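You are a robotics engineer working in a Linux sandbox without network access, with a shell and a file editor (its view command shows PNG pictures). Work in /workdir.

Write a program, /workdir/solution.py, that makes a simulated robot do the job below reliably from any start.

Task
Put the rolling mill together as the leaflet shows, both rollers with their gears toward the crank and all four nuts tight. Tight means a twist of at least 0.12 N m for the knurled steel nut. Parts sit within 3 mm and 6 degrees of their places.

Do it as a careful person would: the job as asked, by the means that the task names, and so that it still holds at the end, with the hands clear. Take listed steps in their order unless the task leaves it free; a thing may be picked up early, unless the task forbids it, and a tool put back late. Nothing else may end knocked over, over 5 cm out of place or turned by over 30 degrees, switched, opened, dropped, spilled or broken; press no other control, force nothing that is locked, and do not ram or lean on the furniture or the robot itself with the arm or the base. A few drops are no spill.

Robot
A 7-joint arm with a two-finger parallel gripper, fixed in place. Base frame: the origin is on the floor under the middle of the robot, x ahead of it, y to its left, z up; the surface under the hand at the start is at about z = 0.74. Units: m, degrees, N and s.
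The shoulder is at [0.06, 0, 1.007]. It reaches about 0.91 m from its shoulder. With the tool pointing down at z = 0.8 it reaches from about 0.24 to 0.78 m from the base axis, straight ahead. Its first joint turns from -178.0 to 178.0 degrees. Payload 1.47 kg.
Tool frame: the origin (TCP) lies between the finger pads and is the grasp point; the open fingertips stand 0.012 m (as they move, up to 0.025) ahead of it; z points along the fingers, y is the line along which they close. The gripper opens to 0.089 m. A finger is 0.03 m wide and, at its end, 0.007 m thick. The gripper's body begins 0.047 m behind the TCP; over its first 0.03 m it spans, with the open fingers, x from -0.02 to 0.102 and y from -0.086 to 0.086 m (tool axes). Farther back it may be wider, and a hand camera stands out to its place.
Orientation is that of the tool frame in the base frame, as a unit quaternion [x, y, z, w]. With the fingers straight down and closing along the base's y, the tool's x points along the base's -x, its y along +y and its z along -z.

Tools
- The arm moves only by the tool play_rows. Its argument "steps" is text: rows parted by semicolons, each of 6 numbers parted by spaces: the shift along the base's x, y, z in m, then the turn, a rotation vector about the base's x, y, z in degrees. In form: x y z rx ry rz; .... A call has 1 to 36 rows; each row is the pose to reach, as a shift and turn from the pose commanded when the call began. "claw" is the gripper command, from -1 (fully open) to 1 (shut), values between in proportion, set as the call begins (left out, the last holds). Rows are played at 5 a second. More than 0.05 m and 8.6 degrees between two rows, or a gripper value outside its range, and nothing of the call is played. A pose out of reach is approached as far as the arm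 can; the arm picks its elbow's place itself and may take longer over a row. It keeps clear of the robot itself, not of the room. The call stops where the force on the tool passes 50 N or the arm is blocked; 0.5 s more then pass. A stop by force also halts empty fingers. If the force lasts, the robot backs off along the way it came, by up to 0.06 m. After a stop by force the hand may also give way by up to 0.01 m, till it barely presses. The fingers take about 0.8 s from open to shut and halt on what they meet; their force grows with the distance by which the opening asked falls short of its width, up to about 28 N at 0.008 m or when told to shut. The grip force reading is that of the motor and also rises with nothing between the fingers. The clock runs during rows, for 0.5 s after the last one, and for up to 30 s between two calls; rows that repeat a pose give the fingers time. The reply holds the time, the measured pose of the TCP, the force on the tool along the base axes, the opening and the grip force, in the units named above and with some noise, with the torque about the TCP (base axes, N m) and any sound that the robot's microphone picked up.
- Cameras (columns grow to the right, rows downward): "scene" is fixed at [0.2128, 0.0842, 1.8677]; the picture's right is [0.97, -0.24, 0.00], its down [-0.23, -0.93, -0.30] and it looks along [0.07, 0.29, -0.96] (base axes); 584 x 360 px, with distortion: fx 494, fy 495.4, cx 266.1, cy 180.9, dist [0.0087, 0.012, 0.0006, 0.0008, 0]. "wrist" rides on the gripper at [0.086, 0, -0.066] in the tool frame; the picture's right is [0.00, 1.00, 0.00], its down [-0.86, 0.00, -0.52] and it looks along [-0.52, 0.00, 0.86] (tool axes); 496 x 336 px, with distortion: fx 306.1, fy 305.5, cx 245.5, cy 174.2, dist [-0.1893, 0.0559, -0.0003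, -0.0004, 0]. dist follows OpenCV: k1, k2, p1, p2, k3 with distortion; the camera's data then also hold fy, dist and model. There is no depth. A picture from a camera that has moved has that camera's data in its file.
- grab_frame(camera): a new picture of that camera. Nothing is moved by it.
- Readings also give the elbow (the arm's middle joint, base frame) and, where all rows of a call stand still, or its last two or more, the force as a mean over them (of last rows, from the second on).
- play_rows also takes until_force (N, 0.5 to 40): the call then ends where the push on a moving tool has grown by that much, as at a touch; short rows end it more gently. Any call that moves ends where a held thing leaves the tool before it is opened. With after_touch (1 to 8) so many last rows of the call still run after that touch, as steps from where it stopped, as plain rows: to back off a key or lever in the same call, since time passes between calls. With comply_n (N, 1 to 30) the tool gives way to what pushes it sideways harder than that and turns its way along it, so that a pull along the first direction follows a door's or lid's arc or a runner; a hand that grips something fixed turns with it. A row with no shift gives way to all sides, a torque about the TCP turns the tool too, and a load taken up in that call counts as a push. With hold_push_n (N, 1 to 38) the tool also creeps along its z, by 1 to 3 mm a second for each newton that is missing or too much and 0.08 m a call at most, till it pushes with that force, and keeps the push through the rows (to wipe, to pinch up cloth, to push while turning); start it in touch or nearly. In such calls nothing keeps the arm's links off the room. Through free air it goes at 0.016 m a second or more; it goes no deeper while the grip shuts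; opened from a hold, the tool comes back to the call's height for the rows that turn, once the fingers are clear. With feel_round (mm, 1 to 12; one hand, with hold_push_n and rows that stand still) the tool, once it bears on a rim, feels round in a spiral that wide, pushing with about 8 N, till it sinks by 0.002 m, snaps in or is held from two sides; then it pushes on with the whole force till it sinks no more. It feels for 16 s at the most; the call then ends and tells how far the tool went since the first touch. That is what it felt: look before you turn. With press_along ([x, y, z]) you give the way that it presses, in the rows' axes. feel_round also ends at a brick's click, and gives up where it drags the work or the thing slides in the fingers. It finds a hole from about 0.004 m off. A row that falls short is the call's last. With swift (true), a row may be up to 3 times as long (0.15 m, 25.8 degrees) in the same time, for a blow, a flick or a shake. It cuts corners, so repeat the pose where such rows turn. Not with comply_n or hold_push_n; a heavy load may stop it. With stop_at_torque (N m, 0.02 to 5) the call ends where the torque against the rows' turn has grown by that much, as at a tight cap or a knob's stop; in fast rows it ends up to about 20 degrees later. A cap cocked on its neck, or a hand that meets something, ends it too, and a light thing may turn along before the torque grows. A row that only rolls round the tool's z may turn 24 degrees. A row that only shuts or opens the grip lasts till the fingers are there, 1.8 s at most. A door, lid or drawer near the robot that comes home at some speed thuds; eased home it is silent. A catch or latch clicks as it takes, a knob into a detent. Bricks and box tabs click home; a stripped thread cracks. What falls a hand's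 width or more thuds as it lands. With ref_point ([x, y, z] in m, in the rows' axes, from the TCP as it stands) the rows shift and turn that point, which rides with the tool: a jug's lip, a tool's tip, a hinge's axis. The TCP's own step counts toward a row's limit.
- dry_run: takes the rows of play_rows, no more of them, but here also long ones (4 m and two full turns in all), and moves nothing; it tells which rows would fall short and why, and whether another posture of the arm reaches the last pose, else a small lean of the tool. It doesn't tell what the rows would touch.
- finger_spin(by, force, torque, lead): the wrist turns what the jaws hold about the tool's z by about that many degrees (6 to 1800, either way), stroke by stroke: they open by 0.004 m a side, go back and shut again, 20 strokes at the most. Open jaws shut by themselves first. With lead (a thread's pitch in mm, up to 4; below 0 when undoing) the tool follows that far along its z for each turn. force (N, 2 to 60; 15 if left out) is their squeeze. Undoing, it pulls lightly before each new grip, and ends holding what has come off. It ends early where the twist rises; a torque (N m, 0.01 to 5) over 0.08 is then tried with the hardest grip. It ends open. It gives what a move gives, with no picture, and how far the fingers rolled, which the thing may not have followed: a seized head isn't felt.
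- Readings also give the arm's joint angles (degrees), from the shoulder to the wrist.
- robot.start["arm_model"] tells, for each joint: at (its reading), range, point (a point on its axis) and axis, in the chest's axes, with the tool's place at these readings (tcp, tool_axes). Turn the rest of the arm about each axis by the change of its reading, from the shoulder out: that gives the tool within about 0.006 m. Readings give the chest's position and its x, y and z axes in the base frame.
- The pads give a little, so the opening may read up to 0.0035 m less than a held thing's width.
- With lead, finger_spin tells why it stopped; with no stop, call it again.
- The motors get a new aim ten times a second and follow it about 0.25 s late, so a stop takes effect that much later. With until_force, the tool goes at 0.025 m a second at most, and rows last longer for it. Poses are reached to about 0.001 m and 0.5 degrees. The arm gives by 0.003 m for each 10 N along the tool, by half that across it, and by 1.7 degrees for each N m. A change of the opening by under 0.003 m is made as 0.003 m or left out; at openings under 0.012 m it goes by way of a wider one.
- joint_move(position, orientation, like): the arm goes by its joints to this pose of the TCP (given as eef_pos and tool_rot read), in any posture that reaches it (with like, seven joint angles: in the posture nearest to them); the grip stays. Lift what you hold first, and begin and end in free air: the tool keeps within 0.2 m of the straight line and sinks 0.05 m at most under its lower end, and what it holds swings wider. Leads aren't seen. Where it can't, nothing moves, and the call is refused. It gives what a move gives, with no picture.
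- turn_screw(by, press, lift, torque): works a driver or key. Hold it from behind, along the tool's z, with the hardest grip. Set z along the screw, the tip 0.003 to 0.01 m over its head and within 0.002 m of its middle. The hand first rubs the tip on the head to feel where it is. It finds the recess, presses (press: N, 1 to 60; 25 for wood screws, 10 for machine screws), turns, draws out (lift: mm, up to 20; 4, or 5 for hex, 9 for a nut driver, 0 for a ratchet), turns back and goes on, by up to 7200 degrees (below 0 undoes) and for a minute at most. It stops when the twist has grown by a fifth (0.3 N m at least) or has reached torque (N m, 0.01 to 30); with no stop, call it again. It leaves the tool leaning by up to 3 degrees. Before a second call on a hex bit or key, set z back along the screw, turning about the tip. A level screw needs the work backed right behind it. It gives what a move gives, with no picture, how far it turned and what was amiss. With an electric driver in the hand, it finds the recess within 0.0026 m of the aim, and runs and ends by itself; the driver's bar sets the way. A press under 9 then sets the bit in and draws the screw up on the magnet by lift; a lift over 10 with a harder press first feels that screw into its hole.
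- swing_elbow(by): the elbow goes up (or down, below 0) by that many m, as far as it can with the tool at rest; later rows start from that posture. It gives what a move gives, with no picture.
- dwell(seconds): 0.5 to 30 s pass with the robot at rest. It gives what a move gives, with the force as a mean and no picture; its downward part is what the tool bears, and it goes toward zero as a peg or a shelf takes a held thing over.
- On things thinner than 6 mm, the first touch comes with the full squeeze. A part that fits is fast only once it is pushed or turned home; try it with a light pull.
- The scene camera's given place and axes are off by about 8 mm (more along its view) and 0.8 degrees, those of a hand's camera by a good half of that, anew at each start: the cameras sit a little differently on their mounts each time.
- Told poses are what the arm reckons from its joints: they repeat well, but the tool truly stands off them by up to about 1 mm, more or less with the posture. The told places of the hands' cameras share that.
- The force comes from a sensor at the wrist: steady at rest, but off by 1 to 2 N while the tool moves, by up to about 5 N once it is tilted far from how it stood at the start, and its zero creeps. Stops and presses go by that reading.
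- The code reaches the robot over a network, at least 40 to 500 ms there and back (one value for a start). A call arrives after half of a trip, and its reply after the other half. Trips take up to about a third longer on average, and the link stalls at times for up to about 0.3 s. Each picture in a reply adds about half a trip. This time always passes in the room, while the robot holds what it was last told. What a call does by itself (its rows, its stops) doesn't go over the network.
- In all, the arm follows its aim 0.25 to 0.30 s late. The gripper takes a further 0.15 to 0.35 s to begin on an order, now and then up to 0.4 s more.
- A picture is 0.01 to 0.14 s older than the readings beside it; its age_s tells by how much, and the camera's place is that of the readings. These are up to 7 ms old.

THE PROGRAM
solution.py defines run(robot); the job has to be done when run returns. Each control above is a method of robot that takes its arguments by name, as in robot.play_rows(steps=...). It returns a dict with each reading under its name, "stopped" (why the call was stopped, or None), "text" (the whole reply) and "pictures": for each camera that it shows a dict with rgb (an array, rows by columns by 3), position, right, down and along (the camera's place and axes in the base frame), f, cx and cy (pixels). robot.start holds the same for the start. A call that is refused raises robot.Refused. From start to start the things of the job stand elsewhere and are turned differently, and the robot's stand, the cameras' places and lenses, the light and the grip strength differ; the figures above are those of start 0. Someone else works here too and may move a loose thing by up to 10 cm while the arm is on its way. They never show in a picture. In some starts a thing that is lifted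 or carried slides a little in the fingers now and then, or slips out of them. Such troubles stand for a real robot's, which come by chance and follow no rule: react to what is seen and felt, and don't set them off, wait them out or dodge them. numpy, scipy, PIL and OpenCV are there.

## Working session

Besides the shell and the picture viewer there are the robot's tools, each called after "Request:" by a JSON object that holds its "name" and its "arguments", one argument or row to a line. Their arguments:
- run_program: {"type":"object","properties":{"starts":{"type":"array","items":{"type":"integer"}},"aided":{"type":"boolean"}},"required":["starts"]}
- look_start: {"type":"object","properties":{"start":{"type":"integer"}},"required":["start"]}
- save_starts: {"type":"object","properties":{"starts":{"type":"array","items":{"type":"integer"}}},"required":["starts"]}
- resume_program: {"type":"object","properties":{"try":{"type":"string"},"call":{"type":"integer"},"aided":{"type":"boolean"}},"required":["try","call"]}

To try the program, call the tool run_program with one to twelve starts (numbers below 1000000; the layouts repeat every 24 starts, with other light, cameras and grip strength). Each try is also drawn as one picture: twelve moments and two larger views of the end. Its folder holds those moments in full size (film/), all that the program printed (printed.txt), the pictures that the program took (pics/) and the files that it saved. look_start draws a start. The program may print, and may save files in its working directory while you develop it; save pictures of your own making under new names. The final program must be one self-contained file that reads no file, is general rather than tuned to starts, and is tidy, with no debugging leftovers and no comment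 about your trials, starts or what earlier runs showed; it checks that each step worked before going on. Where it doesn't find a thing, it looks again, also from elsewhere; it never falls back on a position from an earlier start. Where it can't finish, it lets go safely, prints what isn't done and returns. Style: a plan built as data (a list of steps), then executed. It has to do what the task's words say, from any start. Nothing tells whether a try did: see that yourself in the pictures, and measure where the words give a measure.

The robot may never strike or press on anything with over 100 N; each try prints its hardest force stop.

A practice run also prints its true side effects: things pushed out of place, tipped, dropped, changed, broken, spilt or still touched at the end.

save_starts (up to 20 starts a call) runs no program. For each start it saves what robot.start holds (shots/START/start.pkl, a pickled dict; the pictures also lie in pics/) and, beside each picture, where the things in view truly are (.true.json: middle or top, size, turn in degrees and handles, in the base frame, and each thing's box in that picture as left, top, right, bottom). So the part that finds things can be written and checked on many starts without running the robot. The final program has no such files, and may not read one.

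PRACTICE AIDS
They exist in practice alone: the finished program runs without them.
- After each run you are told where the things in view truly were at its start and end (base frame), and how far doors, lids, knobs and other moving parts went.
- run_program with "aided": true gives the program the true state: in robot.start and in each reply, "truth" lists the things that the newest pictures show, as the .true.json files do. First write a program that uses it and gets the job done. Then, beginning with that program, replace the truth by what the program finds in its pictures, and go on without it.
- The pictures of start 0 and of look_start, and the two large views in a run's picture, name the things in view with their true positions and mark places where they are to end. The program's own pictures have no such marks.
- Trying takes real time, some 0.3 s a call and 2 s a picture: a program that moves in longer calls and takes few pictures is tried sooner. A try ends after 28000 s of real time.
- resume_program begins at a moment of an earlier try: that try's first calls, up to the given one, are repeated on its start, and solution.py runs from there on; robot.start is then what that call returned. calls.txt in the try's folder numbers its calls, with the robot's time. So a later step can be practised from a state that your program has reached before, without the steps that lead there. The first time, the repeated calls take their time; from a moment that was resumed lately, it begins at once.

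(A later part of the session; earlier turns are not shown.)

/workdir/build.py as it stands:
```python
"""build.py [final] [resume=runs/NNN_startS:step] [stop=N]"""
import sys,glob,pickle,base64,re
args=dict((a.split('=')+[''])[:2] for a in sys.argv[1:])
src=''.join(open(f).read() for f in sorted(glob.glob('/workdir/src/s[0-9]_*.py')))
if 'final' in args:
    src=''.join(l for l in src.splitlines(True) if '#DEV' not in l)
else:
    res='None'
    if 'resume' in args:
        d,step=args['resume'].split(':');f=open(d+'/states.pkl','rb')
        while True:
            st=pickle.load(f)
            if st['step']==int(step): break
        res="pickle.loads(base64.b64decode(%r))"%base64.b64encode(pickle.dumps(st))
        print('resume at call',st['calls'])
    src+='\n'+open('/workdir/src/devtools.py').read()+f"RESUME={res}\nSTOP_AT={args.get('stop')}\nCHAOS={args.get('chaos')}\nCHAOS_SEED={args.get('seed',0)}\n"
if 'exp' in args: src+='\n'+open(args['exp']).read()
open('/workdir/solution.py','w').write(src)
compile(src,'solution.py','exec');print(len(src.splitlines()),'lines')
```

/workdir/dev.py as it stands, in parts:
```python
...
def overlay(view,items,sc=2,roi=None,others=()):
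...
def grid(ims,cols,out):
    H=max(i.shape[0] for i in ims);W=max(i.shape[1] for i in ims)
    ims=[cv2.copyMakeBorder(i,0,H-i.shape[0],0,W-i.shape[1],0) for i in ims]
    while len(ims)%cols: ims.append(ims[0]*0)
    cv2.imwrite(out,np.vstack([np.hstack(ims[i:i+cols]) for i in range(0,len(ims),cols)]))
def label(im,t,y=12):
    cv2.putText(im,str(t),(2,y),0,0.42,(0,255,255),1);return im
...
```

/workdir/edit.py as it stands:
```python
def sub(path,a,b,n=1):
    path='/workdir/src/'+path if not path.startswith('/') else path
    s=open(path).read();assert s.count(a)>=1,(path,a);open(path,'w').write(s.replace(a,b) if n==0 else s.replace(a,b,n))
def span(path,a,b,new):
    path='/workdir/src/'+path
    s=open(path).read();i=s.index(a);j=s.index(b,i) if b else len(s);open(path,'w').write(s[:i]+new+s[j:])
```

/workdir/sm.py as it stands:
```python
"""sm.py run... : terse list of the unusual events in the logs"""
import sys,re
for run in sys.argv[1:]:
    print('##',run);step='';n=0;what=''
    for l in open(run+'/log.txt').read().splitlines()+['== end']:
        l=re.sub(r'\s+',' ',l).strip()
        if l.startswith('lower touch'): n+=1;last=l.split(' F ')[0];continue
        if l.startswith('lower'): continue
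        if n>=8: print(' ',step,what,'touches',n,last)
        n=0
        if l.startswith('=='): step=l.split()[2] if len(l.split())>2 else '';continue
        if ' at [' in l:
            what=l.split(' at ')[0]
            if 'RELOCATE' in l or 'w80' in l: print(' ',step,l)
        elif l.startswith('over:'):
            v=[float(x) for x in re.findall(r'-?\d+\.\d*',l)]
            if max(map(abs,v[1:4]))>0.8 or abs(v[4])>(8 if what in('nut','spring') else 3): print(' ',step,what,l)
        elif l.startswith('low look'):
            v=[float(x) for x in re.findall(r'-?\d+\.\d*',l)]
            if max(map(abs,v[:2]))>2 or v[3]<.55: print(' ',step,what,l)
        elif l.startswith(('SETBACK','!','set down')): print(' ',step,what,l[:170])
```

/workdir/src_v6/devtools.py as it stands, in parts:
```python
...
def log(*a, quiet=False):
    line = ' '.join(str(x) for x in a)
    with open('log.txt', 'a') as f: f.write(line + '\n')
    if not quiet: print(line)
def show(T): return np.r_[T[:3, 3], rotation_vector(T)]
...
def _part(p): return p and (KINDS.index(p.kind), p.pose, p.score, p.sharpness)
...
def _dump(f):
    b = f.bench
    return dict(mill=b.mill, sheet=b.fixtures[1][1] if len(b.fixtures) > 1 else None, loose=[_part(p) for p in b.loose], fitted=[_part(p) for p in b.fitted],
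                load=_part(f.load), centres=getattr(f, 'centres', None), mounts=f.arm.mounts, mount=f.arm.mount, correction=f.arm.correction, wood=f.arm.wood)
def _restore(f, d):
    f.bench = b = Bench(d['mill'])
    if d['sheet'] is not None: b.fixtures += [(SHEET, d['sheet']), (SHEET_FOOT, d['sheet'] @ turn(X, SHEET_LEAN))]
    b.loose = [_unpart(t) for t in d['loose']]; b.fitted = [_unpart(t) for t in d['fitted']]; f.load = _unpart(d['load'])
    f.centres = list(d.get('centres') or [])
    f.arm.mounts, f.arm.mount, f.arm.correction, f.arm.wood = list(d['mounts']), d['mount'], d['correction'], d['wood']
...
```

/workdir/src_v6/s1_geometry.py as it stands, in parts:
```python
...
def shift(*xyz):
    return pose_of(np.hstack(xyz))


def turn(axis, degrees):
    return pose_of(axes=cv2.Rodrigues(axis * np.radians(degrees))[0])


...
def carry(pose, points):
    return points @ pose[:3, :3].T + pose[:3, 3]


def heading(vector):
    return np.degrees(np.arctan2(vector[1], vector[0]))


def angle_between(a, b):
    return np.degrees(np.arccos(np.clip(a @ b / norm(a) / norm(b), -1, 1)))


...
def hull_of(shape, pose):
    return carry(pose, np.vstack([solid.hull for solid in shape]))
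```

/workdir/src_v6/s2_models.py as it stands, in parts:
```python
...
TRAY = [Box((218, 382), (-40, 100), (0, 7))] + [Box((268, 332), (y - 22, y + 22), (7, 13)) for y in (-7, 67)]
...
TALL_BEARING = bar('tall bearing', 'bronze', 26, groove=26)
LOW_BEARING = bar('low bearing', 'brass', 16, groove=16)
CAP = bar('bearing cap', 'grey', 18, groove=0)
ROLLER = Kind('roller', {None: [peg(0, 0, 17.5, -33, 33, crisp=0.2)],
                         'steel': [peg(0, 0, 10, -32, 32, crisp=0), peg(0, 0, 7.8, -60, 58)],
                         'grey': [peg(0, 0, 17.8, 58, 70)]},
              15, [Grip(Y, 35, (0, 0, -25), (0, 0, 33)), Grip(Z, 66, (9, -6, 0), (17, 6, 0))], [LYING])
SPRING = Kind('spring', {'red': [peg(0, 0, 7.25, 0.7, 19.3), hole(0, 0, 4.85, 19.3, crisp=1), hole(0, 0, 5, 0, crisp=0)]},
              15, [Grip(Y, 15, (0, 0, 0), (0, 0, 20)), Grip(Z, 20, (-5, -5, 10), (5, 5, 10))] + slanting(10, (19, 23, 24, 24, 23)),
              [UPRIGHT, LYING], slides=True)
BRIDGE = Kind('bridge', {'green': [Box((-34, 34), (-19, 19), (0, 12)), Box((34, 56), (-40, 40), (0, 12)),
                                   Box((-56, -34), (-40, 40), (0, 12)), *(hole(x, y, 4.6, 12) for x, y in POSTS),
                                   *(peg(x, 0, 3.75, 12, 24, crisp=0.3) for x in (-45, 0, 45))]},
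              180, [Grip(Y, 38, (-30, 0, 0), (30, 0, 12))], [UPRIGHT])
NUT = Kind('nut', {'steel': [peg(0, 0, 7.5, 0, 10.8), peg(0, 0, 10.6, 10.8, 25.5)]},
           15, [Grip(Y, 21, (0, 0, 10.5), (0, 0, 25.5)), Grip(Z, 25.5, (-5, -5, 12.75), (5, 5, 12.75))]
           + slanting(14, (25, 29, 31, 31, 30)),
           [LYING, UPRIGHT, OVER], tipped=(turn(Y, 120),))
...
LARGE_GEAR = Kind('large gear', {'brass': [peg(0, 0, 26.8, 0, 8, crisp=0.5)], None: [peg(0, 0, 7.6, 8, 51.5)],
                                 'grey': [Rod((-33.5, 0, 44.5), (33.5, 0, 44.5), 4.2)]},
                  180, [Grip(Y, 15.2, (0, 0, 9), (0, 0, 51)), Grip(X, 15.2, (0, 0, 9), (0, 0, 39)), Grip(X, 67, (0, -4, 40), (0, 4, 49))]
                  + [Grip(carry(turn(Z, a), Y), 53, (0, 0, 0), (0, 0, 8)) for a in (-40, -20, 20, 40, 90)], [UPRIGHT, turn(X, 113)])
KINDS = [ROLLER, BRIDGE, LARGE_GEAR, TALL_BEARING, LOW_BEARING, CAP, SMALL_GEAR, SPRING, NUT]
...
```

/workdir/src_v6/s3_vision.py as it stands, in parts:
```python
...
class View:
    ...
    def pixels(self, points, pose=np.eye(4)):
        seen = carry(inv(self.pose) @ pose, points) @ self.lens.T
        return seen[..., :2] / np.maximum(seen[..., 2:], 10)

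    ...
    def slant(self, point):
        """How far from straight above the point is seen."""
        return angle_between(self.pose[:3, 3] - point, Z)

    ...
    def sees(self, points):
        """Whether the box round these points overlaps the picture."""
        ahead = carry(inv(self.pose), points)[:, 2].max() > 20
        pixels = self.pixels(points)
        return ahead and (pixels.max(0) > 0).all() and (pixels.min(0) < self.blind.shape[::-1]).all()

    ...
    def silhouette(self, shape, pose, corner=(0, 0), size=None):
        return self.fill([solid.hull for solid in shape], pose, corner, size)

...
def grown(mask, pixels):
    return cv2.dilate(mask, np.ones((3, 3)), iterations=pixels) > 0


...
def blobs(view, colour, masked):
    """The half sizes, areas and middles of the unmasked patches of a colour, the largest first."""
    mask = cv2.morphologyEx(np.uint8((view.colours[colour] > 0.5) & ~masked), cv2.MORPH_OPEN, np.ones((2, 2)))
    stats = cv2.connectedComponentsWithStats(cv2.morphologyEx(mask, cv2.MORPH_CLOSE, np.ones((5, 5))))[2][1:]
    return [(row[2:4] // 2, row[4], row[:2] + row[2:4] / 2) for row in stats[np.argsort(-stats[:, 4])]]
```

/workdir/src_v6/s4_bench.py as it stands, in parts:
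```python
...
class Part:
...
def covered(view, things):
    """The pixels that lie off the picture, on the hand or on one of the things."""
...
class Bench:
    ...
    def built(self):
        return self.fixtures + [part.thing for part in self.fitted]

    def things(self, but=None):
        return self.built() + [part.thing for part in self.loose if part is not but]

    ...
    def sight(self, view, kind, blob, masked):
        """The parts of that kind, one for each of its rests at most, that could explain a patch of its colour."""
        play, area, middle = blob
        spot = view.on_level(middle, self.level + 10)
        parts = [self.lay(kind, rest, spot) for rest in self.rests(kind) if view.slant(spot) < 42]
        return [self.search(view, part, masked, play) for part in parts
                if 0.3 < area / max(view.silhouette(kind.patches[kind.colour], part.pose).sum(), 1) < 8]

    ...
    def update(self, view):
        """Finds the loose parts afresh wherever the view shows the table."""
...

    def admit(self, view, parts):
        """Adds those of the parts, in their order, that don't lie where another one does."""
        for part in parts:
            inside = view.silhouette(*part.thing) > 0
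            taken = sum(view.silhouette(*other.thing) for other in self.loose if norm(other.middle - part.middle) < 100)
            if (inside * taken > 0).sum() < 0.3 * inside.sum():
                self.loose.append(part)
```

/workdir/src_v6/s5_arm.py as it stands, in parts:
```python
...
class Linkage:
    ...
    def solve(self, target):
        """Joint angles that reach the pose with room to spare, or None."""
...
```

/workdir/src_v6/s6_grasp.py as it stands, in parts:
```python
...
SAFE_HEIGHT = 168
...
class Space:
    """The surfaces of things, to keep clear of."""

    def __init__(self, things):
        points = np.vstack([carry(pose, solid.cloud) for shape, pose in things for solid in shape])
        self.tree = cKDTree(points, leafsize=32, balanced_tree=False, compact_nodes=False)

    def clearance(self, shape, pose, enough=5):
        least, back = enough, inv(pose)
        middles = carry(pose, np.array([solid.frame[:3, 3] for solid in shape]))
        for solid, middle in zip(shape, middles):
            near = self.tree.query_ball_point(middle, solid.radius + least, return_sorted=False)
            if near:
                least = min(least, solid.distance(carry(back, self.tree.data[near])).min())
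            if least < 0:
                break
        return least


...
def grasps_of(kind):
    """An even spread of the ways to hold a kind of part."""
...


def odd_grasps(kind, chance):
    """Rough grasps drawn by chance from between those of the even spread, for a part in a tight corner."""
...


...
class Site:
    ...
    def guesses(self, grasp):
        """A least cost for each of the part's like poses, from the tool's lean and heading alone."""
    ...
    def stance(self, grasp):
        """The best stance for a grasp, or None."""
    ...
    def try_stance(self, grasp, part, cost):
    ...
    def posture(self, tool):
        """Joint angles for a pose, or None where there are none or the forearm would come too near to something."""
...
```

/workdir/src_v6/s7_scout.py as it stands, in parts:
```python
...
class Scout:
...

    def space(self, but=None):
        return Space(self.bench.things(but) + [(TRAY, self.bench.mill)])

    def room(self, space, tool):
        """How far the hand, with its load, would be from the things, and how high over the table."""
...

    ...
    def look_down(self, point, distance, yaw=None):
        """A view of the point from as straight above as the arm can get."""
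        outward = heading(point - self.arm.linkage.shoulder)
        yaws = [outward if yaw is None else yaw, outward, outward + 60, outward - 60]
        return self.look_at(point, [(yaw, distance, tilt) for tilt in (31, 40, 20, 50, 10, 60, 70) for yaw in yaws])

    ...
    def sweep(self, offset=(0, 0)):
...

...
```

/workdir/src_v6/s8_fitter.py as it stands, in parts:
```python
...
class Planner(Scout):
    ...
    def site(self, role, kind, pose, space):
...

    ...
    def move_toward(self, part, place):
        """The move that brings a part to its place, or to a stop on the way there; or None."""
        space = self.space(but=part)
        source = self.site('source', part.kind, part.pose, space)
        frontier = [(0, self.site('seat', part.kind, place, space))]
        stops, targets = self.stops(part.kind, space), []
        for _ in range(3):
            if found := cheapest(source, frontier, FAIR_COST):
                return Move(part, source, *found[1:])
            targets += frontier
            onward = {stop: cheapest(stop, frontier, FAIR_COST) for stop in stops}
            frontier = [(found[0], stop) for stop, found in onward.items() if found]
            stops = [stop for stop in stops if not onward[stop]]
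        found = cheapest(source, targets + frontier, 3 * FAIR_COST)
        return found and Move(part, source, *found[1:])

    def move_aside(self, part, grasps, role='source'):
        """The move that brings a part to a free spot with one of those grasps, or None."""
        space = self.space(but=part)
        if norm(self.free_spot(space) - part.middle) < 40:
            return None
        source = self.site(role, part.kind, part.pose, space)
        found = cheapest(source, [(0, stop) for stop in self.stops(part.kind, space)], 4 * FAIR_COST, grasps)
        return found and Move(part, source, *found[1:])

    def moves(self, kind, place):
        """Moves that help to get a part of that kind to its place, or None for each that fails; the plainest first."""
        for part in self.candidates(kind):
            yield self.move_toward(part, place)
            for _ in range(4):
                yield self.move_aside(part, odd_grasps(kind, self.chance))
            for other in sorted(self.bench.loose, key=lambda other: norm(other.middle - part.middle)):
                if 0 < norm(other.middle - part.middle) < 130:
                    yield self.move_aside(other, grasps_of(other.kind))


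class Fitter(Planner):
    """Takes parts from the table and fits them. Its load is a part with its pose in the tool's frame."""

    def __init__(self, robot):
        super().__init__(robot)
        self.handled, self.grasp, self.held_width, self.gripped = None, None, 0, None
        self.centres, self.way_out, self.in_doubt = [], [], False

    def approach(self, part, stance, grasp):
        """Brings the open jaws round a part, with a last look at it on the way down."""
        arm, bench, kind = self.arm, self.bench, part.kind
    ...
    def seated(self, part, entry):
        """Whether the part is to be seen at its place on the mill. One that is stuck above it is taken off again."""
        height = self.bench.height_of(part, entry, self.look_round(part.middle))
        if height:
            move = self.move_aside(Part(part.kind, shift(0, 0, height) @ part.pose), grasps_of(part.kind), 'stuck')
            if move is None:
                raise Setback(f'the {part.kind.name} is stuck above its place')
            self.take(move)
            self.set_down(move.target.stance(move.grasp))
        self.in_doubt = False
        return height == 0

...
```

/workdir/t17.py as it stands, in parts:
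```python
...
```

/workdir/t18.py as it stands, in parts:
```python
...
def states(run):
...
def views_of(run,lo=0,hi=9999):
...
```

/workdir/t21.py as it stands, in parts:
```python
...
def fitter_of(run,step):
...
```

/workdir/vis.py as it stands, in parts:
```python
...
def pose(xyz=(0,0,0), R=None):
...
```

View /workdir/v/a.png

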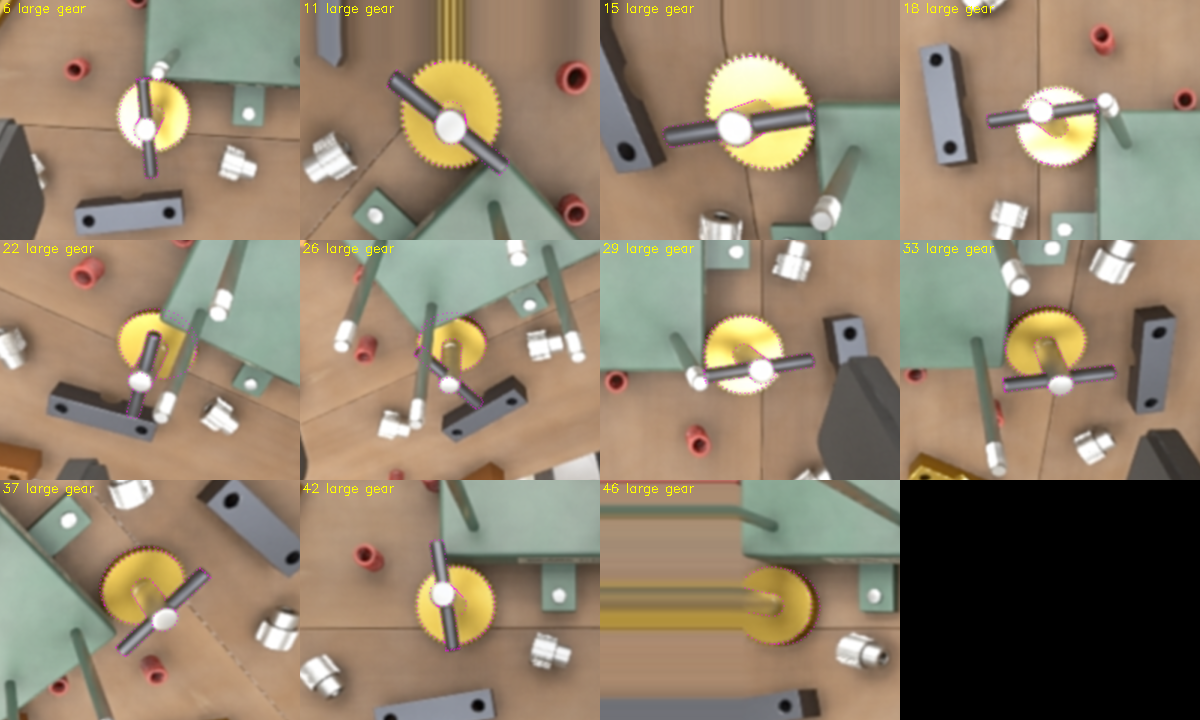

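```bash
cd /workdir && cat > t45.py <<'E'
from t21 import *
import collections
run='runs/021_start53';f=fitter_of(run,8);b=f.bench;b.upset.add(SPRING)
p=[p for p in b.loose if p.kind is SPRING][0];print((inv(b.mill)@p.pose)[:3,2],carry(inv(b.mill),p.middle),norm((p.middle-f.arm.linkage.shoulder)[:2]),carry(inv(b.mill),f.arm.linkage.shoulder),show(inv(b.mill)@b.fixtures[1][1]))
L=f.arm.linkage;print(L.limits);L.limits[5,0]=-80;L.limits[3]=(20,170)
sp=f.space(but=p);src=f.site('source',SPRING,p.pose,sp);C=collections.Counter()
for g in grasps_of(SPRING):
    gs=src.guesses(g)
    for k in np.flatnonzero(np.isfinite(gs)):
        tool=src.poses[k]@g.tool;lean=round(angle_between(-tool[:3,2],Z)/15)*15
        if sp.clearance(g.hand,tool)<=.8: continue
        a=L.solve(tool)
        why='far' if norm(carry(tool,-250*Z)-L.shoulder)>730 else 'ik' if a is None else 'forearm' if src.posture(tool) is None else 'ok' if src.try_stance(g,src.poses[k],0) else 'way'
        C[(lean,why,None if a is None else int(round(a[5]/10)*10))]+=1
print(sorted(C.items(),key=str))
ims=[]
for n,v in views_of(run,300,900):
    if v.sees(hull_of(*p.thing)) and v.slant(p.middle)<45 and len(ims)<4: ims.append(label(overlay(v,b.things(),1.3),n))
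grid(ims,2,'v/a.png')
E
python t45.py
```

```text
[ 0.53 -0.85  0.  ] [-305.92  174.63    7.25] 752.2291615326433 [ -27.73 -524.27  267.4 ] [-60.   192.     0.   -27.96  -1.87   7.51]
[[-168.  168.]
 [-109.  111.]
 [-168.  168.]
 [  40.  160.]
 [-168.  168.]
 [  12.  171.]
 [-168.  168.]]
[((0, 'far', None), 8), ((15, 'far', None), 28), ((30, 'far', None), 224), ((45, 'far', None), 252), ((60, 'far', None), 390)]
```

View /workdir/v/a.png

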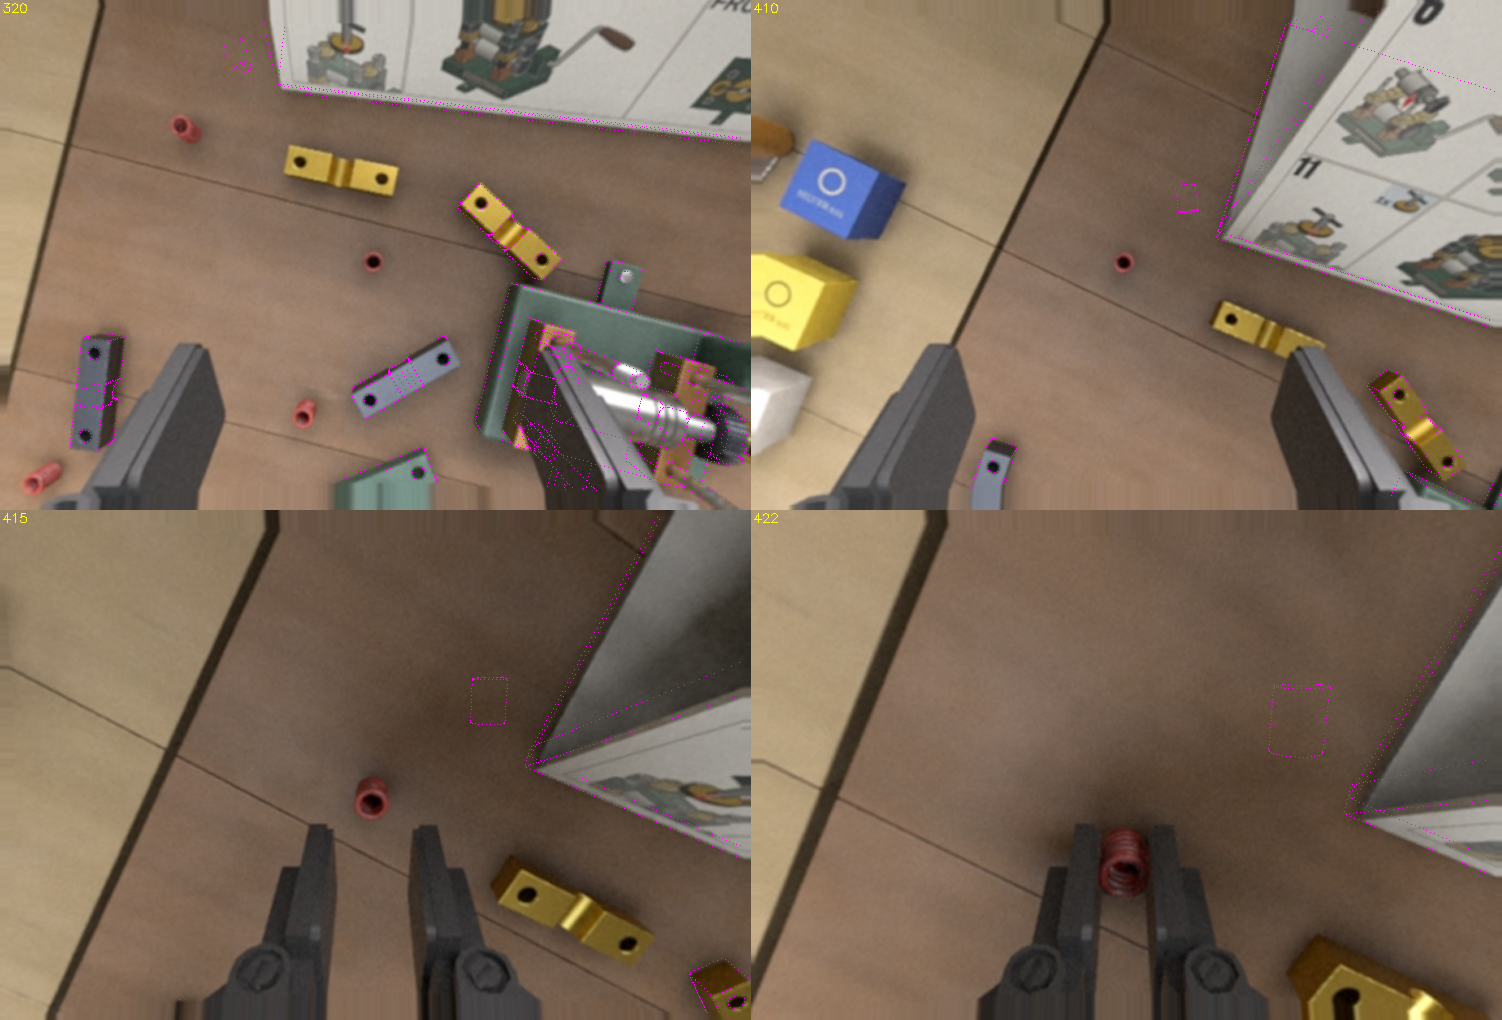

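```bash
cd /workdir && cat > t46.py <<'E'
from t21 import *
import collections
run='runs/021_start53';f=fitter_of(run,8);b=f.bench;b.upset.add(SPRING)
for q in b.loose: print(q.kind.name,carry(inv(b.mill),q.middle).round(),'%.2f'%q.score)
p=[p for p in b.loose if p.kind is SPRING][0]
L=f.arm.linkage
sp=f.space(but=p);src=f.site('source',SPRING,p.pose,sp);C=collections.defaultdict(list)
for g in grasps_of(SPRING):
    gs=src.guesses(g)
    for k in np.flatnonzero(np.isfinite(gs)):
        tool=src.poses[k]@g.tool;lean=round(angle_between(-tool[:3,2],Z)/15)*15
        if abs(tool[2,1])>.1: continue
        hd=round(heading((inv(b.mill)@tool)[:3,2])/15)*15
        C[(lean,hd)].append((sp.clearance(g.hand,tool),norm(carry(tool,-250*Z)-L.shoulder),L.solve(tool) is not None))
for k in sorted(C):
    a=np.array(C[k]);print(k,len(a),'room %.1f'%a[:,0].max(),'dist %.0f'%a[:,1].min(),'ik',int(a[:,2].sum()))
E
python t46.py
```

```text
nut [  95. -229.   11.] 0.94
large gear [107. -96.  26.] 0.87
roller [305.  -9.  25.] 0.86
nut [366. -87.  11.] 0.94
nut [ 387. -183.   11.] 0.93
nut [ 469. -116.   11.] 0.91
small gear [436. -61.  12.] 0.98
small gear [120. -11.  12.] 0.92
low bearing [-80.  97.   8.] 0.93
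bridge [ -98. -145.   12.] 0.91
bearing cap [-127.  -25.    9.] 0.97
low bearing [ 245. -140.    8.] 1.00
nut [-280.  336.   11.] 0.67
spring [-306.  175.    7.] 0.85
bearing cap [-344.  -91.    9.] 0.95
(0, -180) 38 room -0.4 dist 749 ik 0
(0, -165) 208 room -0.4 dist 744 ik 0
(0, -150) 104 room 2.0 dist 748 ik 0
(0, -135) 122 room -0.4 dist 749 ik 0
(0, -120) 52 room -0.4 dist 749 ik 0
(0, -105) 132 room -0.4 dist 749 ik 0
(0, -90) 62 room -0.1 dist 745 ik 0
(0, -75) 100 room 0.1 dist 742 ik 0
(0, -60) 76 room -0.4 dist 735 ik 0
(0, -45) 10 room -0.6 dist 765 ik 0
(0, -30) 42 room -0.4 dist 749 ik 0
(0, 0) 42 room -0.4 dist 749 ik 0
(0, 30) 84 room -0.4 dist 749 ik 0
(0, 60) 42 room -0.4 dist 749 ik 0
(0, 75) 42 room -0.4 dist 749 ik 0
(0, 120) 10 room 4.3 dist 733 ik 0
(0, 135) 10 room -5.3 dist 730 ik 0
(0, 165) 12 room -5.5 dist 735 ik 0
(0, 180) 10 room -12.6 dist 742 ik 0
(15, -180) 2 room -14.3 dist 734 ik 0
(15, -165) 2 room -8.4 dist 749 ik 0
(15, -150) 560 room -3.6 dist 763 ik 0
(15, -135) 2 room -4.7 dist 779 ik 0
(15, -120) 2 room -6.3 dist 792 ik 0
(15, -105) 2 room -10.8 dist 802 ik 0
(15, -90) 2 room -15.4 dist 808 ik 0
(15, -75) 2 room -14.7 dist 811 ik 0
(15, -60) 12 room -12.3 dist 804 ik 0
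(15, -45) 2 room -10.3 dist 806 ik 0
(15, -30) 2 room -11.2 dist 798 ik 0
(15, -15) 2 room -6.3 dist 787 ik 0
(15, 0) 2 room 3.5 dist 774 ik 0
(15, 15) 2 room 1.4 dist 759 ik 0
(15, 30) 560 room 3.6 dist 742 ik 0
(15, 45) 2 room -11.6 dist 728 ik 0
(15, 60) 2 room -10.0 dist 715 ik 2
(15, 75) 2 room -6.9 dist 704 ik 2
(15, 90) 2 room -0.6 dist 696 ik 2
(15, 105) 2 room -5.2 dist 693 ik 2
(15, 120) 12 room -4.4 dist 687 ik 12
(15, 135) 2 room -10.3 dist 699 ik 2
(15, 150) 2 room -12.7 dist 708 ik 2
(15, 165) 2 room -15.2 dist 720 ik 0
(30, -180) 2 room -16.1 dist 720 ik 0
(30, -165) 2 room -16.6 dist 753 ik 0
(30, -150) 400 room -14.8 dist 783 ik 0
(30, -135) 2 room -16.2 dist 814 ik 0
(30, -120) 2 room -15.7 dist 839 ik 0
(30, -105) 2 room -14.8 dist 859 ik 0
(30, -90) 2 room -16.2 dist 872 ik 0
(30, -75) 2 room -14.1 dist 878 ik 0
(30, -60) 12 room -7.9 dist 870 ik 0
(30, -45) 2 room -5.4 dist 868 ik 0
(30, -30) 2 room 1.3 dist 852 ik 0
(30, -15) 2 room 5.0 dist 830 ik 0
(30, 0) 2 room 5.0 dist 803 ik 0
(30, 15) 2 room 3.6 dist 773 ik 0
(30, 30) 400 room 5.0 dist 740 ik 0
(30, 45) 2 room -0.1 dist 707 ik 2
(30, 60) 2 room -1.1 dist 677 ik 2
(30, 75) 2 room -1.2 dist 653 ik 2
(30, 90) 2 room -0.2 dist 635 ik 2
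(30, 105) 2 room -0.5 dist 627 ik 2
(30, 120) 12 room -0.2 dist 622 ik 12
(30, 135) 2 room -2.6 dist 641 ik 2
(30, 150) 2 room -9.6 dist 661 ik 2
(30, 165) 2 room -15.5 dist 688 ik 2
(45, -150) 288 room -15.7 dist 805 ik 0
(45, -60) 8 room 5.0 dist 928 ik 0
(45, 30) 344 room 5.0 dist 743 ik 0
(45, 120) 8 room -0.2 dist 566 ik 0
(60, -60) 6 room 5.0 dist 975 ik 0
(60, 30) 384 room 5.0 dist 753 ik 0
(60, 120) 6 room -0.0 dist 537 ik 6
```

```bash
cd /workdir && python sm.py runs/020_start6 | tail -30; grep -n "== step" runs/020_start6/log.txt | tail -3; ls runs/020_start6/pics | tail -5; cat dev.py | head -60; cat t30.py | head -40
```

```text
## runs/020_start6
  2 tall bearing touches 15 lower touch h 68.5 entry 82
  4 roller SETBACK DEV drop
  4 roller at [305. 67. 25.] tilt 90 RELOCATE(90) w15/23 lean 0/0
  4 roller low look [ 0.29 -0.33 0. ] score 0.49
  4 roller ! 257 play_rows stopped in row 8: the force on the tool passed its limit at 59 N (the readings are from after the stop); the commanded pose is now the measured one []
  4 roller SETBACK the arm was stopped: stopped in row 8: the force on the tool passed its limit at 59 N (the readings are from after the stop); the commanded pose is now the measur
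  4 roller ! 263 play_rows stopped in row 8: the force on the tool passed its limit at 50 N (the readings are from after the stop); the commanded pose is now the measured one []
  4 roller SETBACK the arm was stopped: stopped in row 8: the force on the tool passed its limit at 50 N (the readings are from after the stop); the commanded pose is now the measur
  4 roller set down h 43.6
  5 spring SETBACK the jaws did not get the spring
  9 low bearing touches 38 lower touch h 10.0 entry 60
  9 low bearing SETBACK the low bearing does not go down to its seat
  9 low bearing set down h 9.0
  9 low bearing SETBACK DEV drop
  10 low bearing SETBACK there is no low bearing that the hand can bring to its place
  10 low bearing SETBACK there is no low bearing that the hand can bring to its place
  10 low bearing SETBACK there is no low bearing that the hand can bring to its place
  10 low bearing SETBACK there is no low bearing that the hand can bring to its place
  10 low bearing SETBACK there is no low bearing that the hand can bring to its place
  10 low bearing SETBACK there is no low bearing that the hand can bring to its place
  10 low bearing SETBACK there is no low bearing that the hand can bring to its place
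  10 low bearing SETBACK there is no low bearing that the hand can bring to its place
261:== step 8 fit a spring call 516 clock 917.0 real 567
294:== step 9 fit a low bearing call 570 clock 1021.9 real 625
418:== step 10 fit a low bearing call 821 clock 1406.4 real 842
993_wrist.png
996_wrist.json
996_wrist.png
999_wrist.json
999_wrist.png
import glob,json,pickle,os,time,sys
import cv2
src="".join(open(f).read() for f in sorted(glob.glob("/workdir/src/s[0-9]_*.py")))+"\ndef log(*a,**k): pass\ndef picture(*a): pass\ndef dev_chaos(f): pass\n"
exec(compile(src,'all.py','exec'))
np.set_printoptions(precision=2,suppress=True,linewidth=170)
def load(path):
    p=json.load(open(path.replace('.png','.json')));p['rgb']=cv2.imread(path)[:,:,::-1].copy();return p
def truth(s):
    out={}
    for f in glob.glob(f'/workdir/shots/{s}/pics/*.true.json'):
        t=json.load(open(f));t=t['things'] if isinstance(t,dict) else t
        for x in t: out[(x['name'],tuple(x.get('centre',x.get('top',[0]))))]=x
    return list(out.values())
def overlay(view,items,sc=2,roi=None,others=()):
    im=cv2.resize(np.clip(255*(view.rgb[:,:,::-1]/255.)**.8,0,255).astype(np.uint8),None,fx=sc,fy=sc,interpolation=cv2.INTER_CUBIC)
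    for so,T in items:
        keep=[s.crisp for s in so]
        for s in so:s.crisp=1
        uv=outline(view,so,T,others)[1]
        for s,k in zip(so,keep):s.crisp=k
        for p in (uv+.5)*sc-.5: cv2.circle(im,(int(round(p[0])),int(round(p[1]))),1 if sc>2.5 else 0,(255,0,255),-1)
    if roi is not None:
        x,y,w,h=[int(v*sc) for v in roi]; im=cv2.getRectSubPix(im,(w,h),(x,y))
    return im
def grid(ims,cols,out):
    H=max(i.shape[0] for i in ims);W=max(i.shape[1] for i in ims)
    ims=[cv2.copyMakeBorder(i,0,H-i.shape[0],0,W-i.shape[1],0) for i in ims]
    while len(ims)%cols: ims.append(ims[0]*0)
    cv2.imwrite(out,np.vstack([np.hstack(ims[i:i+cols]) for i in range(0,len(ims),cols)]))
def label(im,t,y=12):
    cv2.putText(im,str(t),(2,y),0,0.42,(0,255,255),1);return im
def show(T): return np.r_[T[:3,3],rotation_vector(T)]
MOUNT=pose_of((86,0,-66),Rotation.from_matrix(np.array([[0,1,0],[-.856,0,-.517],[-.517,0,.856]]).T).as_matrix())
def survey_views(s):
    M,cal=pickle.load(open('/workdir/cal.pkl','rb'))[s]
    fs=sorted(glob.glob(f'/workdir/runs/008_start{s}/pics/*_wrist.png'))[1:]
    wood=wood_colour(View(load(fs[2])).rgb)
    V=[View(load(f),cal,wood) for f in fs]
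    for v in V:
        v.tool=v.told@inv(MOUNT); v.hand=(jaws(89),v.tool)
    return M,V
def faces(obs,shape,reach=2,colour=None,pose_free=''):
    """obs: list of (view,pose,others). Offsets of each solid's faces (outward +), robust LS."""
    for i,so in enumerate(shape):
        A=[];b=[];W=[]
        for v,T,others in obs:
            keep=[s.crisp for s in shape]
            for s in shape:s.crisp=0
            so.crisp=1
            pts,px,n,w=outline(v,shape,T,others)
            for s,k in zip(shape,keep):s.crisp=k
            if len(pts)<3: continue
            off,cl=seek_edges(v,px,n,reach,colour,v.silhouette(shape,T) if colour else None)
            L=carry(so.back,pts);D=[]
            if isinstance(so,Box):
                for a in range(3):
                    for sg in(-1,1): D.append((abs(L[:,a]-sg*so.half[a])<1e-6)[:,None]*np.eye(3)[a]*sg)
            else:
                D=[L*(1,1,0)/so.half[0],(abs(L[:,2]+so.half[2])<1e-6)[:,None]*-Z,(abs(L[:,2]-so.half[2])<1e-6)[:,None]*Z,0*L+X,0*L+Y]
            A.append(np.array([((v.pixels(pts+.01*d@so.frame[:3,:3].T,T)-px)*n).sum(1)/.01 for d in D]).T);b.append(off);W.append(cl)
from t17 import *
def drops(run):
    out={}
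    for r in records(run):
        tag=r[0].split('_')[-1]
        if tag in('far','top','side'):
            v,items=rebuild(run,r);out.setdefault(int(r[0].split('_')[1]),[]).append((tag,v,KINDS[r[6][0][0][0]],r[6][0][1][:3,3],r[7]))
    return out
if __name__=='__main__':
    ims=[]
    for run in sorted(glob.glob('runs/017*')):
        for n,L in drops(run).items():
            tag,v,k,p,st=([x for x in L if x[0]=='side'] or L)[0]
            c=v.pixels(p);ims.append((k.name,label(overlay(v,[],1.0,roi=(c[0],c[1],115,105)),f'{run[-2:]}.{n}')))
    ims.sort(key=lambda x:x[0])
    grid([i for _,i in ims],12,'v/a.png')
```

```bash
cd /workdir && cat > t47.py <<'E'
from t21 import *
run='runs/020_start6';f=fitter_of(run,10);b=f.bench;b.upset|={LOW_BEARING,ROLLER,SPRING}
g=[p for p in b.loose if p.kind is LARGE_GEAR];print([(p.kind.name,carry(inv(b.mill),p.middle).round()) for p in b.loose])
pt=g[0].middle;ims=[]
for n,v in views_of(run,821,900):
    if v.sees(pt[None]+np.array([[-5,-5,0],[5,5,5]])) and v.slant(pt)<40:
        b.update(v);m=covered(v,b.things())
        found=[p for blob in blobs(v,'brass',m) for p in b.sight(v,LOW_BEARING,blob,m) if p]
        print(n,[(carry(inv(b.mill),p.middle).round(),'%.2f'%p.score,'tilt %.0f'%angle_between(p.pose[:3,2],Z)) for p in found],[(x[1],x[0]) for x in blobs(v,'brass',m)[:3]])
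        c=v.pixels(pt);ims.append(label(overlay(v,[p.thing for p in b.loose+found[:1]],2,roi=(c[0],c[1],200,160)),n))
grid(ims[:8],4,'v/a.png')
E
python t47.py
```

```text
[('nut', array([-273.,  351.,   11.])), ('small gear', array([201., 256.,  12.])), ('small gear', array([131., -22.,  12.])), ('large gear', array([-121.,   83.,   26.])), ('bridge', array([-299., -153.,   12.])), ('bearing cap', array([-334.,   18.,    9.])), ('bearing cap', array([-283.,  -55.,    9.])), ('nut', array([  16., -157.,   11.])), ('roller', array([310.,  31.,  25.])), ('nut', array([ 139., -216.,   11.])), ('nut', array([ 374., -151.,   11.])), ('nut', array([199.,   1.,  11.]))]
872 [] [(np.int32(502), array([15, 17], dtype=int32)), (np.int32(473), array([13, 16], dtype=int32)), (np.int32(292), array([14, 11], dtype=int32))]
875 [] [(np.int32(768), array([15, 21], dtype=int32)), (np.int32(127), array([14, 10], dtype=int32)), (np.int32(10), array([2, 1], dtype=int32))]
878 [] [(np.int32(346), array([16,  9], dtype=int32)), (np.int32(26), array([4, 2], dtype=int32))]
881 [] [(np.int32(19824), array([ 70, 136], dtype=int32)), (np.int32(1299), array([27, 18], dtype=int32)), (np.int32(252), array([10, 13], dtype=int32))]
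897 [] [(np.int32(469), array([10, 18], dtype=int32)), (np.int32(155), array([ 5, 11], dtype=int32)), (np.int32(67), array([3, 8], dtype=int32))]
900 [] [(np.int32(195), array([10,  8], dtype=int32)), (np.int32(172), array([ 3, 23], dtype=int32)), (np.int32(14), array([2, 2], dtype=int32))]
```

View /workdir/v/a.png

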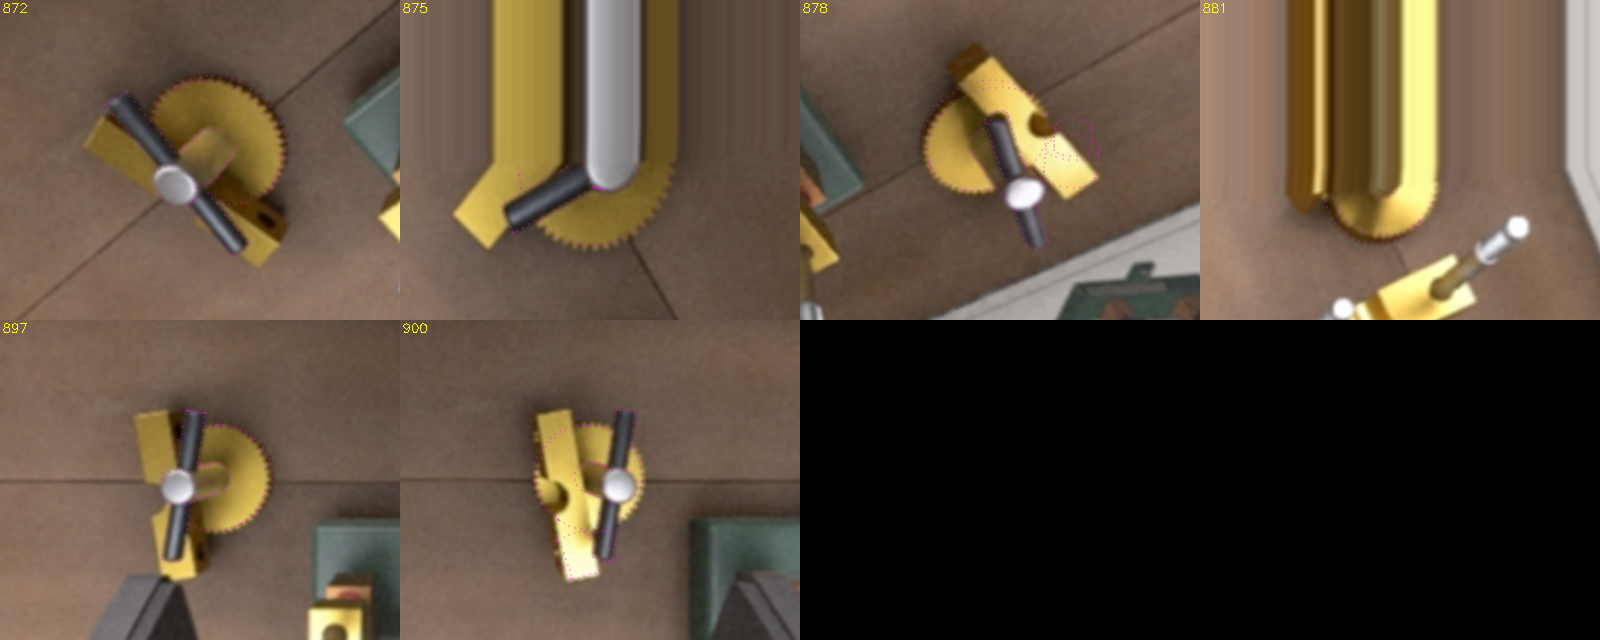

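```bash
cd /workdir && cat edit.py && cat > t48.py <<'E'
from t21 import *
for run in ('runs/022_start100','runs/022_start96','runs/022_start102'):
    f=fitter_of(run,2);b=f.bench;f.arm.mount=states(run)[2]['state']['mount'];space=Space(b.built());print(run,carry(inv(b.mill),f.arm.linkage.shoulder))
    for w in range(330,-261,-45):
        row=''
        for u in range(-430,541,40):
            pt=carry(b.mill,np.array([u,w,10.]));out=heading(pt-f.arm.linkage.shoulder);c='.'
            for name,ways in (('#',[(out+y,290,t) for t in (31,40,20,50,10,60,70) for y in (0,60,-60)]),('+',[(out+y,290,t) for t in (31,20,10,0) for y in (120,-120)])):
                for yaw,distance,tilt in ways:
                    axes=turn(Z,yaw)@turn(Y,-tilt)@turn(X,180);cam=axes@f.arm.mount;tool=shift(pt-distance*cam[:3,2]-cam[:3,3])@axes
                    if f.arm.linkage.solve(tool) is not None and (np.array(f.room(space,tool))>(15,SAFE_HEIGHT-3)).all(): c=name if name=='+' else '%d'%(tilt//10);break
                if c!='.': break
            row+=c
        print('%5d'%w,row)
E
python t48.py
```

```text
def sub(path,a,b,n=1):
    path='/workdir/src/'+path if not path.startswith('/') else path
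    s=open(path).read();assert s.count(a)>=1,(path,a);open(path,'w').write(s.replace(a,b) if n==0 else s.replace(a,b,n))
def span(path,a,b,new):
    path='/workdir/src/'+path
    s=open(path).read();i=s.index(a);j=s.index(b,i) if b else len(s);open(path,'w').write(s[:i]+new+s[j:])
runs/022_start100 [-119.35 -457.84  267.15]
  330 ...............43444.....
  285 .44........43443333444...
  240 33333333333333333333344..
  195 3333333333333333333333444
  150 3333333333333333333333334
  105 3333333333333333333333333
   60 3333333333333333333333333
   15 3333333333333333333333333
  -30 3333333333333333333333333
  -75 3333333333333333333333333
 -120 3333333333333333333333333
 -165 3333333224333333333333333
 -210 3333211+++113333333333333
 -255 3331++++++++1233333333333
runs/022_start96 [  22.59 -524.22  267.68]
  330 .................4444....
  285 .4...444444..4444334444..
  240 4433333333333333333333444
  195 3333333333333333333333334
  150 3333333333333333333333333
  105 3333333333333333333333333
   60 3333333333333333333333333
   15 3333333333333333333333333
  -30 3333333333333333333333333
  -75 3333333333333333333333333
 -120 3333333333333333333333333
 -165 3333333333333333333333333
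 -210 3333333333333333333333333
 -255 3333333342111123333333333
runs/022_start102 [  29.72 -507.85  267.5 ]
  330 .................44444...
  285 44444444.........3333444.
  240 4333333333333333333333344
  195 3333333333333333333333333
  150 3333333333333333333333333
  105 3333333333333333333333333
   60 3333333333333333333333333
   15 3333333333333333333333333
  -30 3333333333333333333333333
  -75 3333333333333333333333333
 -120 3333333333333333333333333
 -165 3333333333333333333333333
 -210 3333333333344333333333333
 -255 33333333211++112333333333
```

```bash
cd /workdir && cat > p1.py <<'E'
from edit import *
sub('s6_grasp.py','''    """The surfaces of things, to keep clear of."""

    def __init__(self, things):
''','''    """The surfaces of things, to keep clear of. With slack, they count as that much farther off."""

    def __init__(self, things, slack=0):
        self.slack = slack
''')
sub('s6_grasp.py','self.tree.data[near])).min())','self.tree.data[near])).min() + self.slack)')
sub('s7_scout.py','''    def space(self, but=None):
        return Space(self.bench.things(but) + [(TRAY, self.bench.mill)])''','''    def space(self, but=None, slack=0):
        return Space(self.bench.things(but) + [(TRAY, self.bench.mill)], slack)''')
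sub('s7_scout.py','''        yaws = [outward if yaw is None else yaw, outward, outward + 60, outward - 60]
''','''        yaws = [outward if yaw is None else yaw, *(outward + aside for aside in (0, 60, -60, 120, -120))]
''')
sub('s8_fitter.py','''    def move_aside(self, part, grasps, role='source'):
        """The move that brings a part to a free spot with one of those grasps, or None."""
        space = self.space(but=part)
''','''    def move_aside(self, part, odd=False, slack=0, role='source'):
        """The move that brings a part to a free spot, with an odd grasp if need be; or None."""
        space, grasps = self.space(part, slack), grasps_of(part.kind) + (odd_grasps(part.kind, self.chance) if odd else [])
''')
span('s8_fitter.py',"            for _ in range(4):\n                yield self.move_aside","\n\nclass Fitter",'''            for _ in range(3):
                yield self.move_aside(part, odd=True)
            for other in sorted(self.bench.loose, key=lambda other: norm(other.middle - part.middle)):
                if 0 < norm(other.middle - part.middle) < 130:
                    yield self.move_aside(other)
            for slack in (1.5, 3):
                yield self.move_aside(part, odd=True, slack=slack)
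        for other in self.bench.hiding(kind, self.sweep()):
            yield self.move_aside(other)
''')
sub('s8_fitter.py',"self.move_aside(Part(part.kind, shift(0, 0, height) @ part.pose), grasps_of(part.kind), 'stuck')","self.move_aside(Part(part.kind, shift(0, 0, height) @ part.pose), role='stuck')")
sub('s4_bench.py','''    def admit(self''','''    def hiding(self, kind, views):
        """The loose parts against which something of that kind's colour lies, the one with the most first."""
        areas = dict.fromkeys(self.loose, 0)
        for view in views:
            stray = (view.colours[kind.colour] > 0.5) & ~covered(view, self.things())
            for part in [part for part in self.loose if view.sees(hull_of(*part.thing))]:
                scale = view.scale(part.middle)
                areas[part] = max(areas[part], (stray & grown(view.silhouette(*part.thing), int(12 * scale))).sum() / scale ** 2)
        log(' hiding', [(part.kind.name, round(area)) for part, area in areas.items() if area > 20], quiet=True)  #DEV
        return sorted((part for part in areas if areas[part] > 80), key=areas.get, reverse=True)

    def admit(self''')
E
python p1.py && cat > t49.py <<'E'
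from t21 import *
import dev
run='runs/020_start6';f=fitter_of(run,10);b=f.bench;b.upset|={LOW_BEARING,ROLLER,SPRING}
V=[v for n,v in views_of(run,860,905)]
for v in V: b.update(v)
dev.log=print
for k in (LOW_BEARING,TALL_BEARING,CAP,SPRING,NUT,BRIDGE): print(k.name,[p.kind.name for p in b.hiding(k,V)])
run='runs/021_start53';f=fitter_of(run,8);b=f.bench;b.upset.add(SPRING)
p=[p for p in b.loose if p.kind is SPRING][0]
for kw in (dict(odd=True),dict(odd=True,slack=1.5),dict(odd=True,slack=3)):
    t=time.time();m=f.move_aside(p,**kw);print(kw,m and (m.grasp.width,m.grasp.rough,m.grasp.opening,angle_between(-m.source.stance(m.grasp).tool[:3,2],Z),f.space(p).clearance(m.grasp.hand,m.source.stance(m.grasp).tool)),time.time()-t)
E
python t49.py
```

```text
Traceback (most recent call last):
  File "/workdir/t49.py", line 7, in <module>
    for k in (LOW_BEARING,TALL_BEARING,CAP,SPRING,NUT,BRIDGE): print(k.name,[p.kind.name for p in b.hiding(k,V)])
                                                                                                  ~~~~~~~~^^^^^
  File "all.py", line 800, in hiding
TypeError: print() got an unexpected keyword argument 'quiet'
```

```bash
cd /workdir && sed -i 's/^dev.log=print/dev.log=lambda *a,**k:print(*a)/' t49.py && python t49.py
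```

```text
 hiding [('large gear', 438), ('nut', 114)]
low bearing ['large gear', 'nut']
 hiding [('nut', 34), ('large gear', 280), ('nut', 23)]
tall bearing ['large gear']
 hiding [('nut', 29), ('roller', 160), ('large gear', 71), ('nut', 23)]
bearing cap ['roller']
 hiding []
spring []
 hiding [('nut', 29), ('large gear', 237)]
nut ['large gear']
 hiding []
bridge []
{'odd': True} (20, True, 28, np.float64(8.740268187087967), np.float64(4.5550252424970585)) 15.644860982894897
{'odd': True, 'slack': 1.5} (20, True, 28, np.float64(14.623689915618531), np.float64(3.199034585781665)) 10.668425559997559
{'odd': True, 'slack': 3} (20, True, 28, np.float64(16.222901608098464), np.float64(2.103810612807826)) 10.70682168006897
```

```bash
cd /workdir && python - <<'E'
from edit import *
sub('devtools.py',"load=_part(f.load), centres","upset=[KINDS.index(k) for k in b.upset if k], load=_part(f.load), centres")
sub('devtools.py',"    f.centres = list(","    b.upset = {KINDS[k] for k in d.get('upset', (0, 4, 7))}\n    f.centres = list(")
E
python build.py resume=runs/021_start53:8 stop=10
```

```text
resume at call 506
1770 lines
```

Request:
{"name": "resume_program", "arguments": {
  "try": "runs/021_start53",
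  "call": 506
}}

```text
start 53: the program ran to its end; ended at 1324 s after 176 calls; force stops 0; side effects: none; picture: runs/023_start53/film.png
truly, at the start (base frame, m): tall bronze bearing middle [0.207, 0.47, 0.753], turned 173.0 degrees; low brass bearing middle [0.462, 0.477, 0.748], turned 16.0 degrees; dark bearing cap middle [0.143, 0.53, 0.749], turned 143.0 degrees; tall bronze bearing middle [0.28, 0.533, 0.753], turned -144.0 degrees; low brass bearing middle [0.379, 0.577, 0.748], turned 48.0 degrees; dark bearing cap middle [0.343, 0.424, 0.749], turned 89.0 degrees; steel roller middle [0.661, 0.131, 0.765], turned 43.0 degrees; steel roller middle [0.713, 0.183, 0.765], turned 43.0 degrees; red spring middle [0.366, 0.508, 0.75], turned 159.0 degrees; red spring middle [0.298, 0.662, 0.75], turned 48.0 degrees; red spring middle [0.266, 0.438, 0.75], turned -62.0 degrees; red spring middle [0.075, 0.496, 0.75], turned 177.0 degrees; green top bridge middle [0.279, 0.318, 0.752], turned -98.0 degrees; small brass gear middle [0.715, 0.0, 0.752], turned -58.0 degrees; small brass gear middle [0.527, 0.258, 0.752], turned 141.0 degrees; large gear with handle middle [0.457, 0.208, 0.766], turned 105.0 degrees
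truly, at the end (base frame, m): tall bronze bearing middle [0.482, 0.319, 0.778], turned -45.0 degrees; low brass bearing middle [0.419, 0.384, 0.819], turned -45.0 degrees; dark bearing cap middle [0.143, 0.53, 0.749], turned 143.0 degrees; tall bronze bearing middle [0.418, 0.384, 0.778], turned 135.0 degrees; low brass bearing middle [0.525, 0.079, 0.748], turned -90.0 degrees; dark bearing cap middle [0.343, 0.424, 0.749], turned 89.0 degrees; steel roller middle [0.661, 0.131, 0.765], turned 43.0 degrees; steel roller middle [0.454, 0.348, 0.791], turned 46.0 degrees; red spring middle [0.44, 0.405, 0.801], turned 166.0 degrees; red spring middle [0.461, 0.298, 0.801], turned -48.0 degrees; red spring middle [0.503, 0.342, 0.801], turned -70.0 degrees; red spring middle [0.398, 0.363, 0.801], turned 114.0 degrees; green top bridge middle [0.279, 0.318, 0.752], turned -98.0 degrees; small brass gear middle [0.715, 0.0, 0.752], turned -58.0 degrees; small brass gear middle [0.527, 0.258, 0.752], turned 141.0 degrees; large gear with handle middle [0.457, 0.208, 0.766], turned 105.0 degrees
The rolling mill is together.
```

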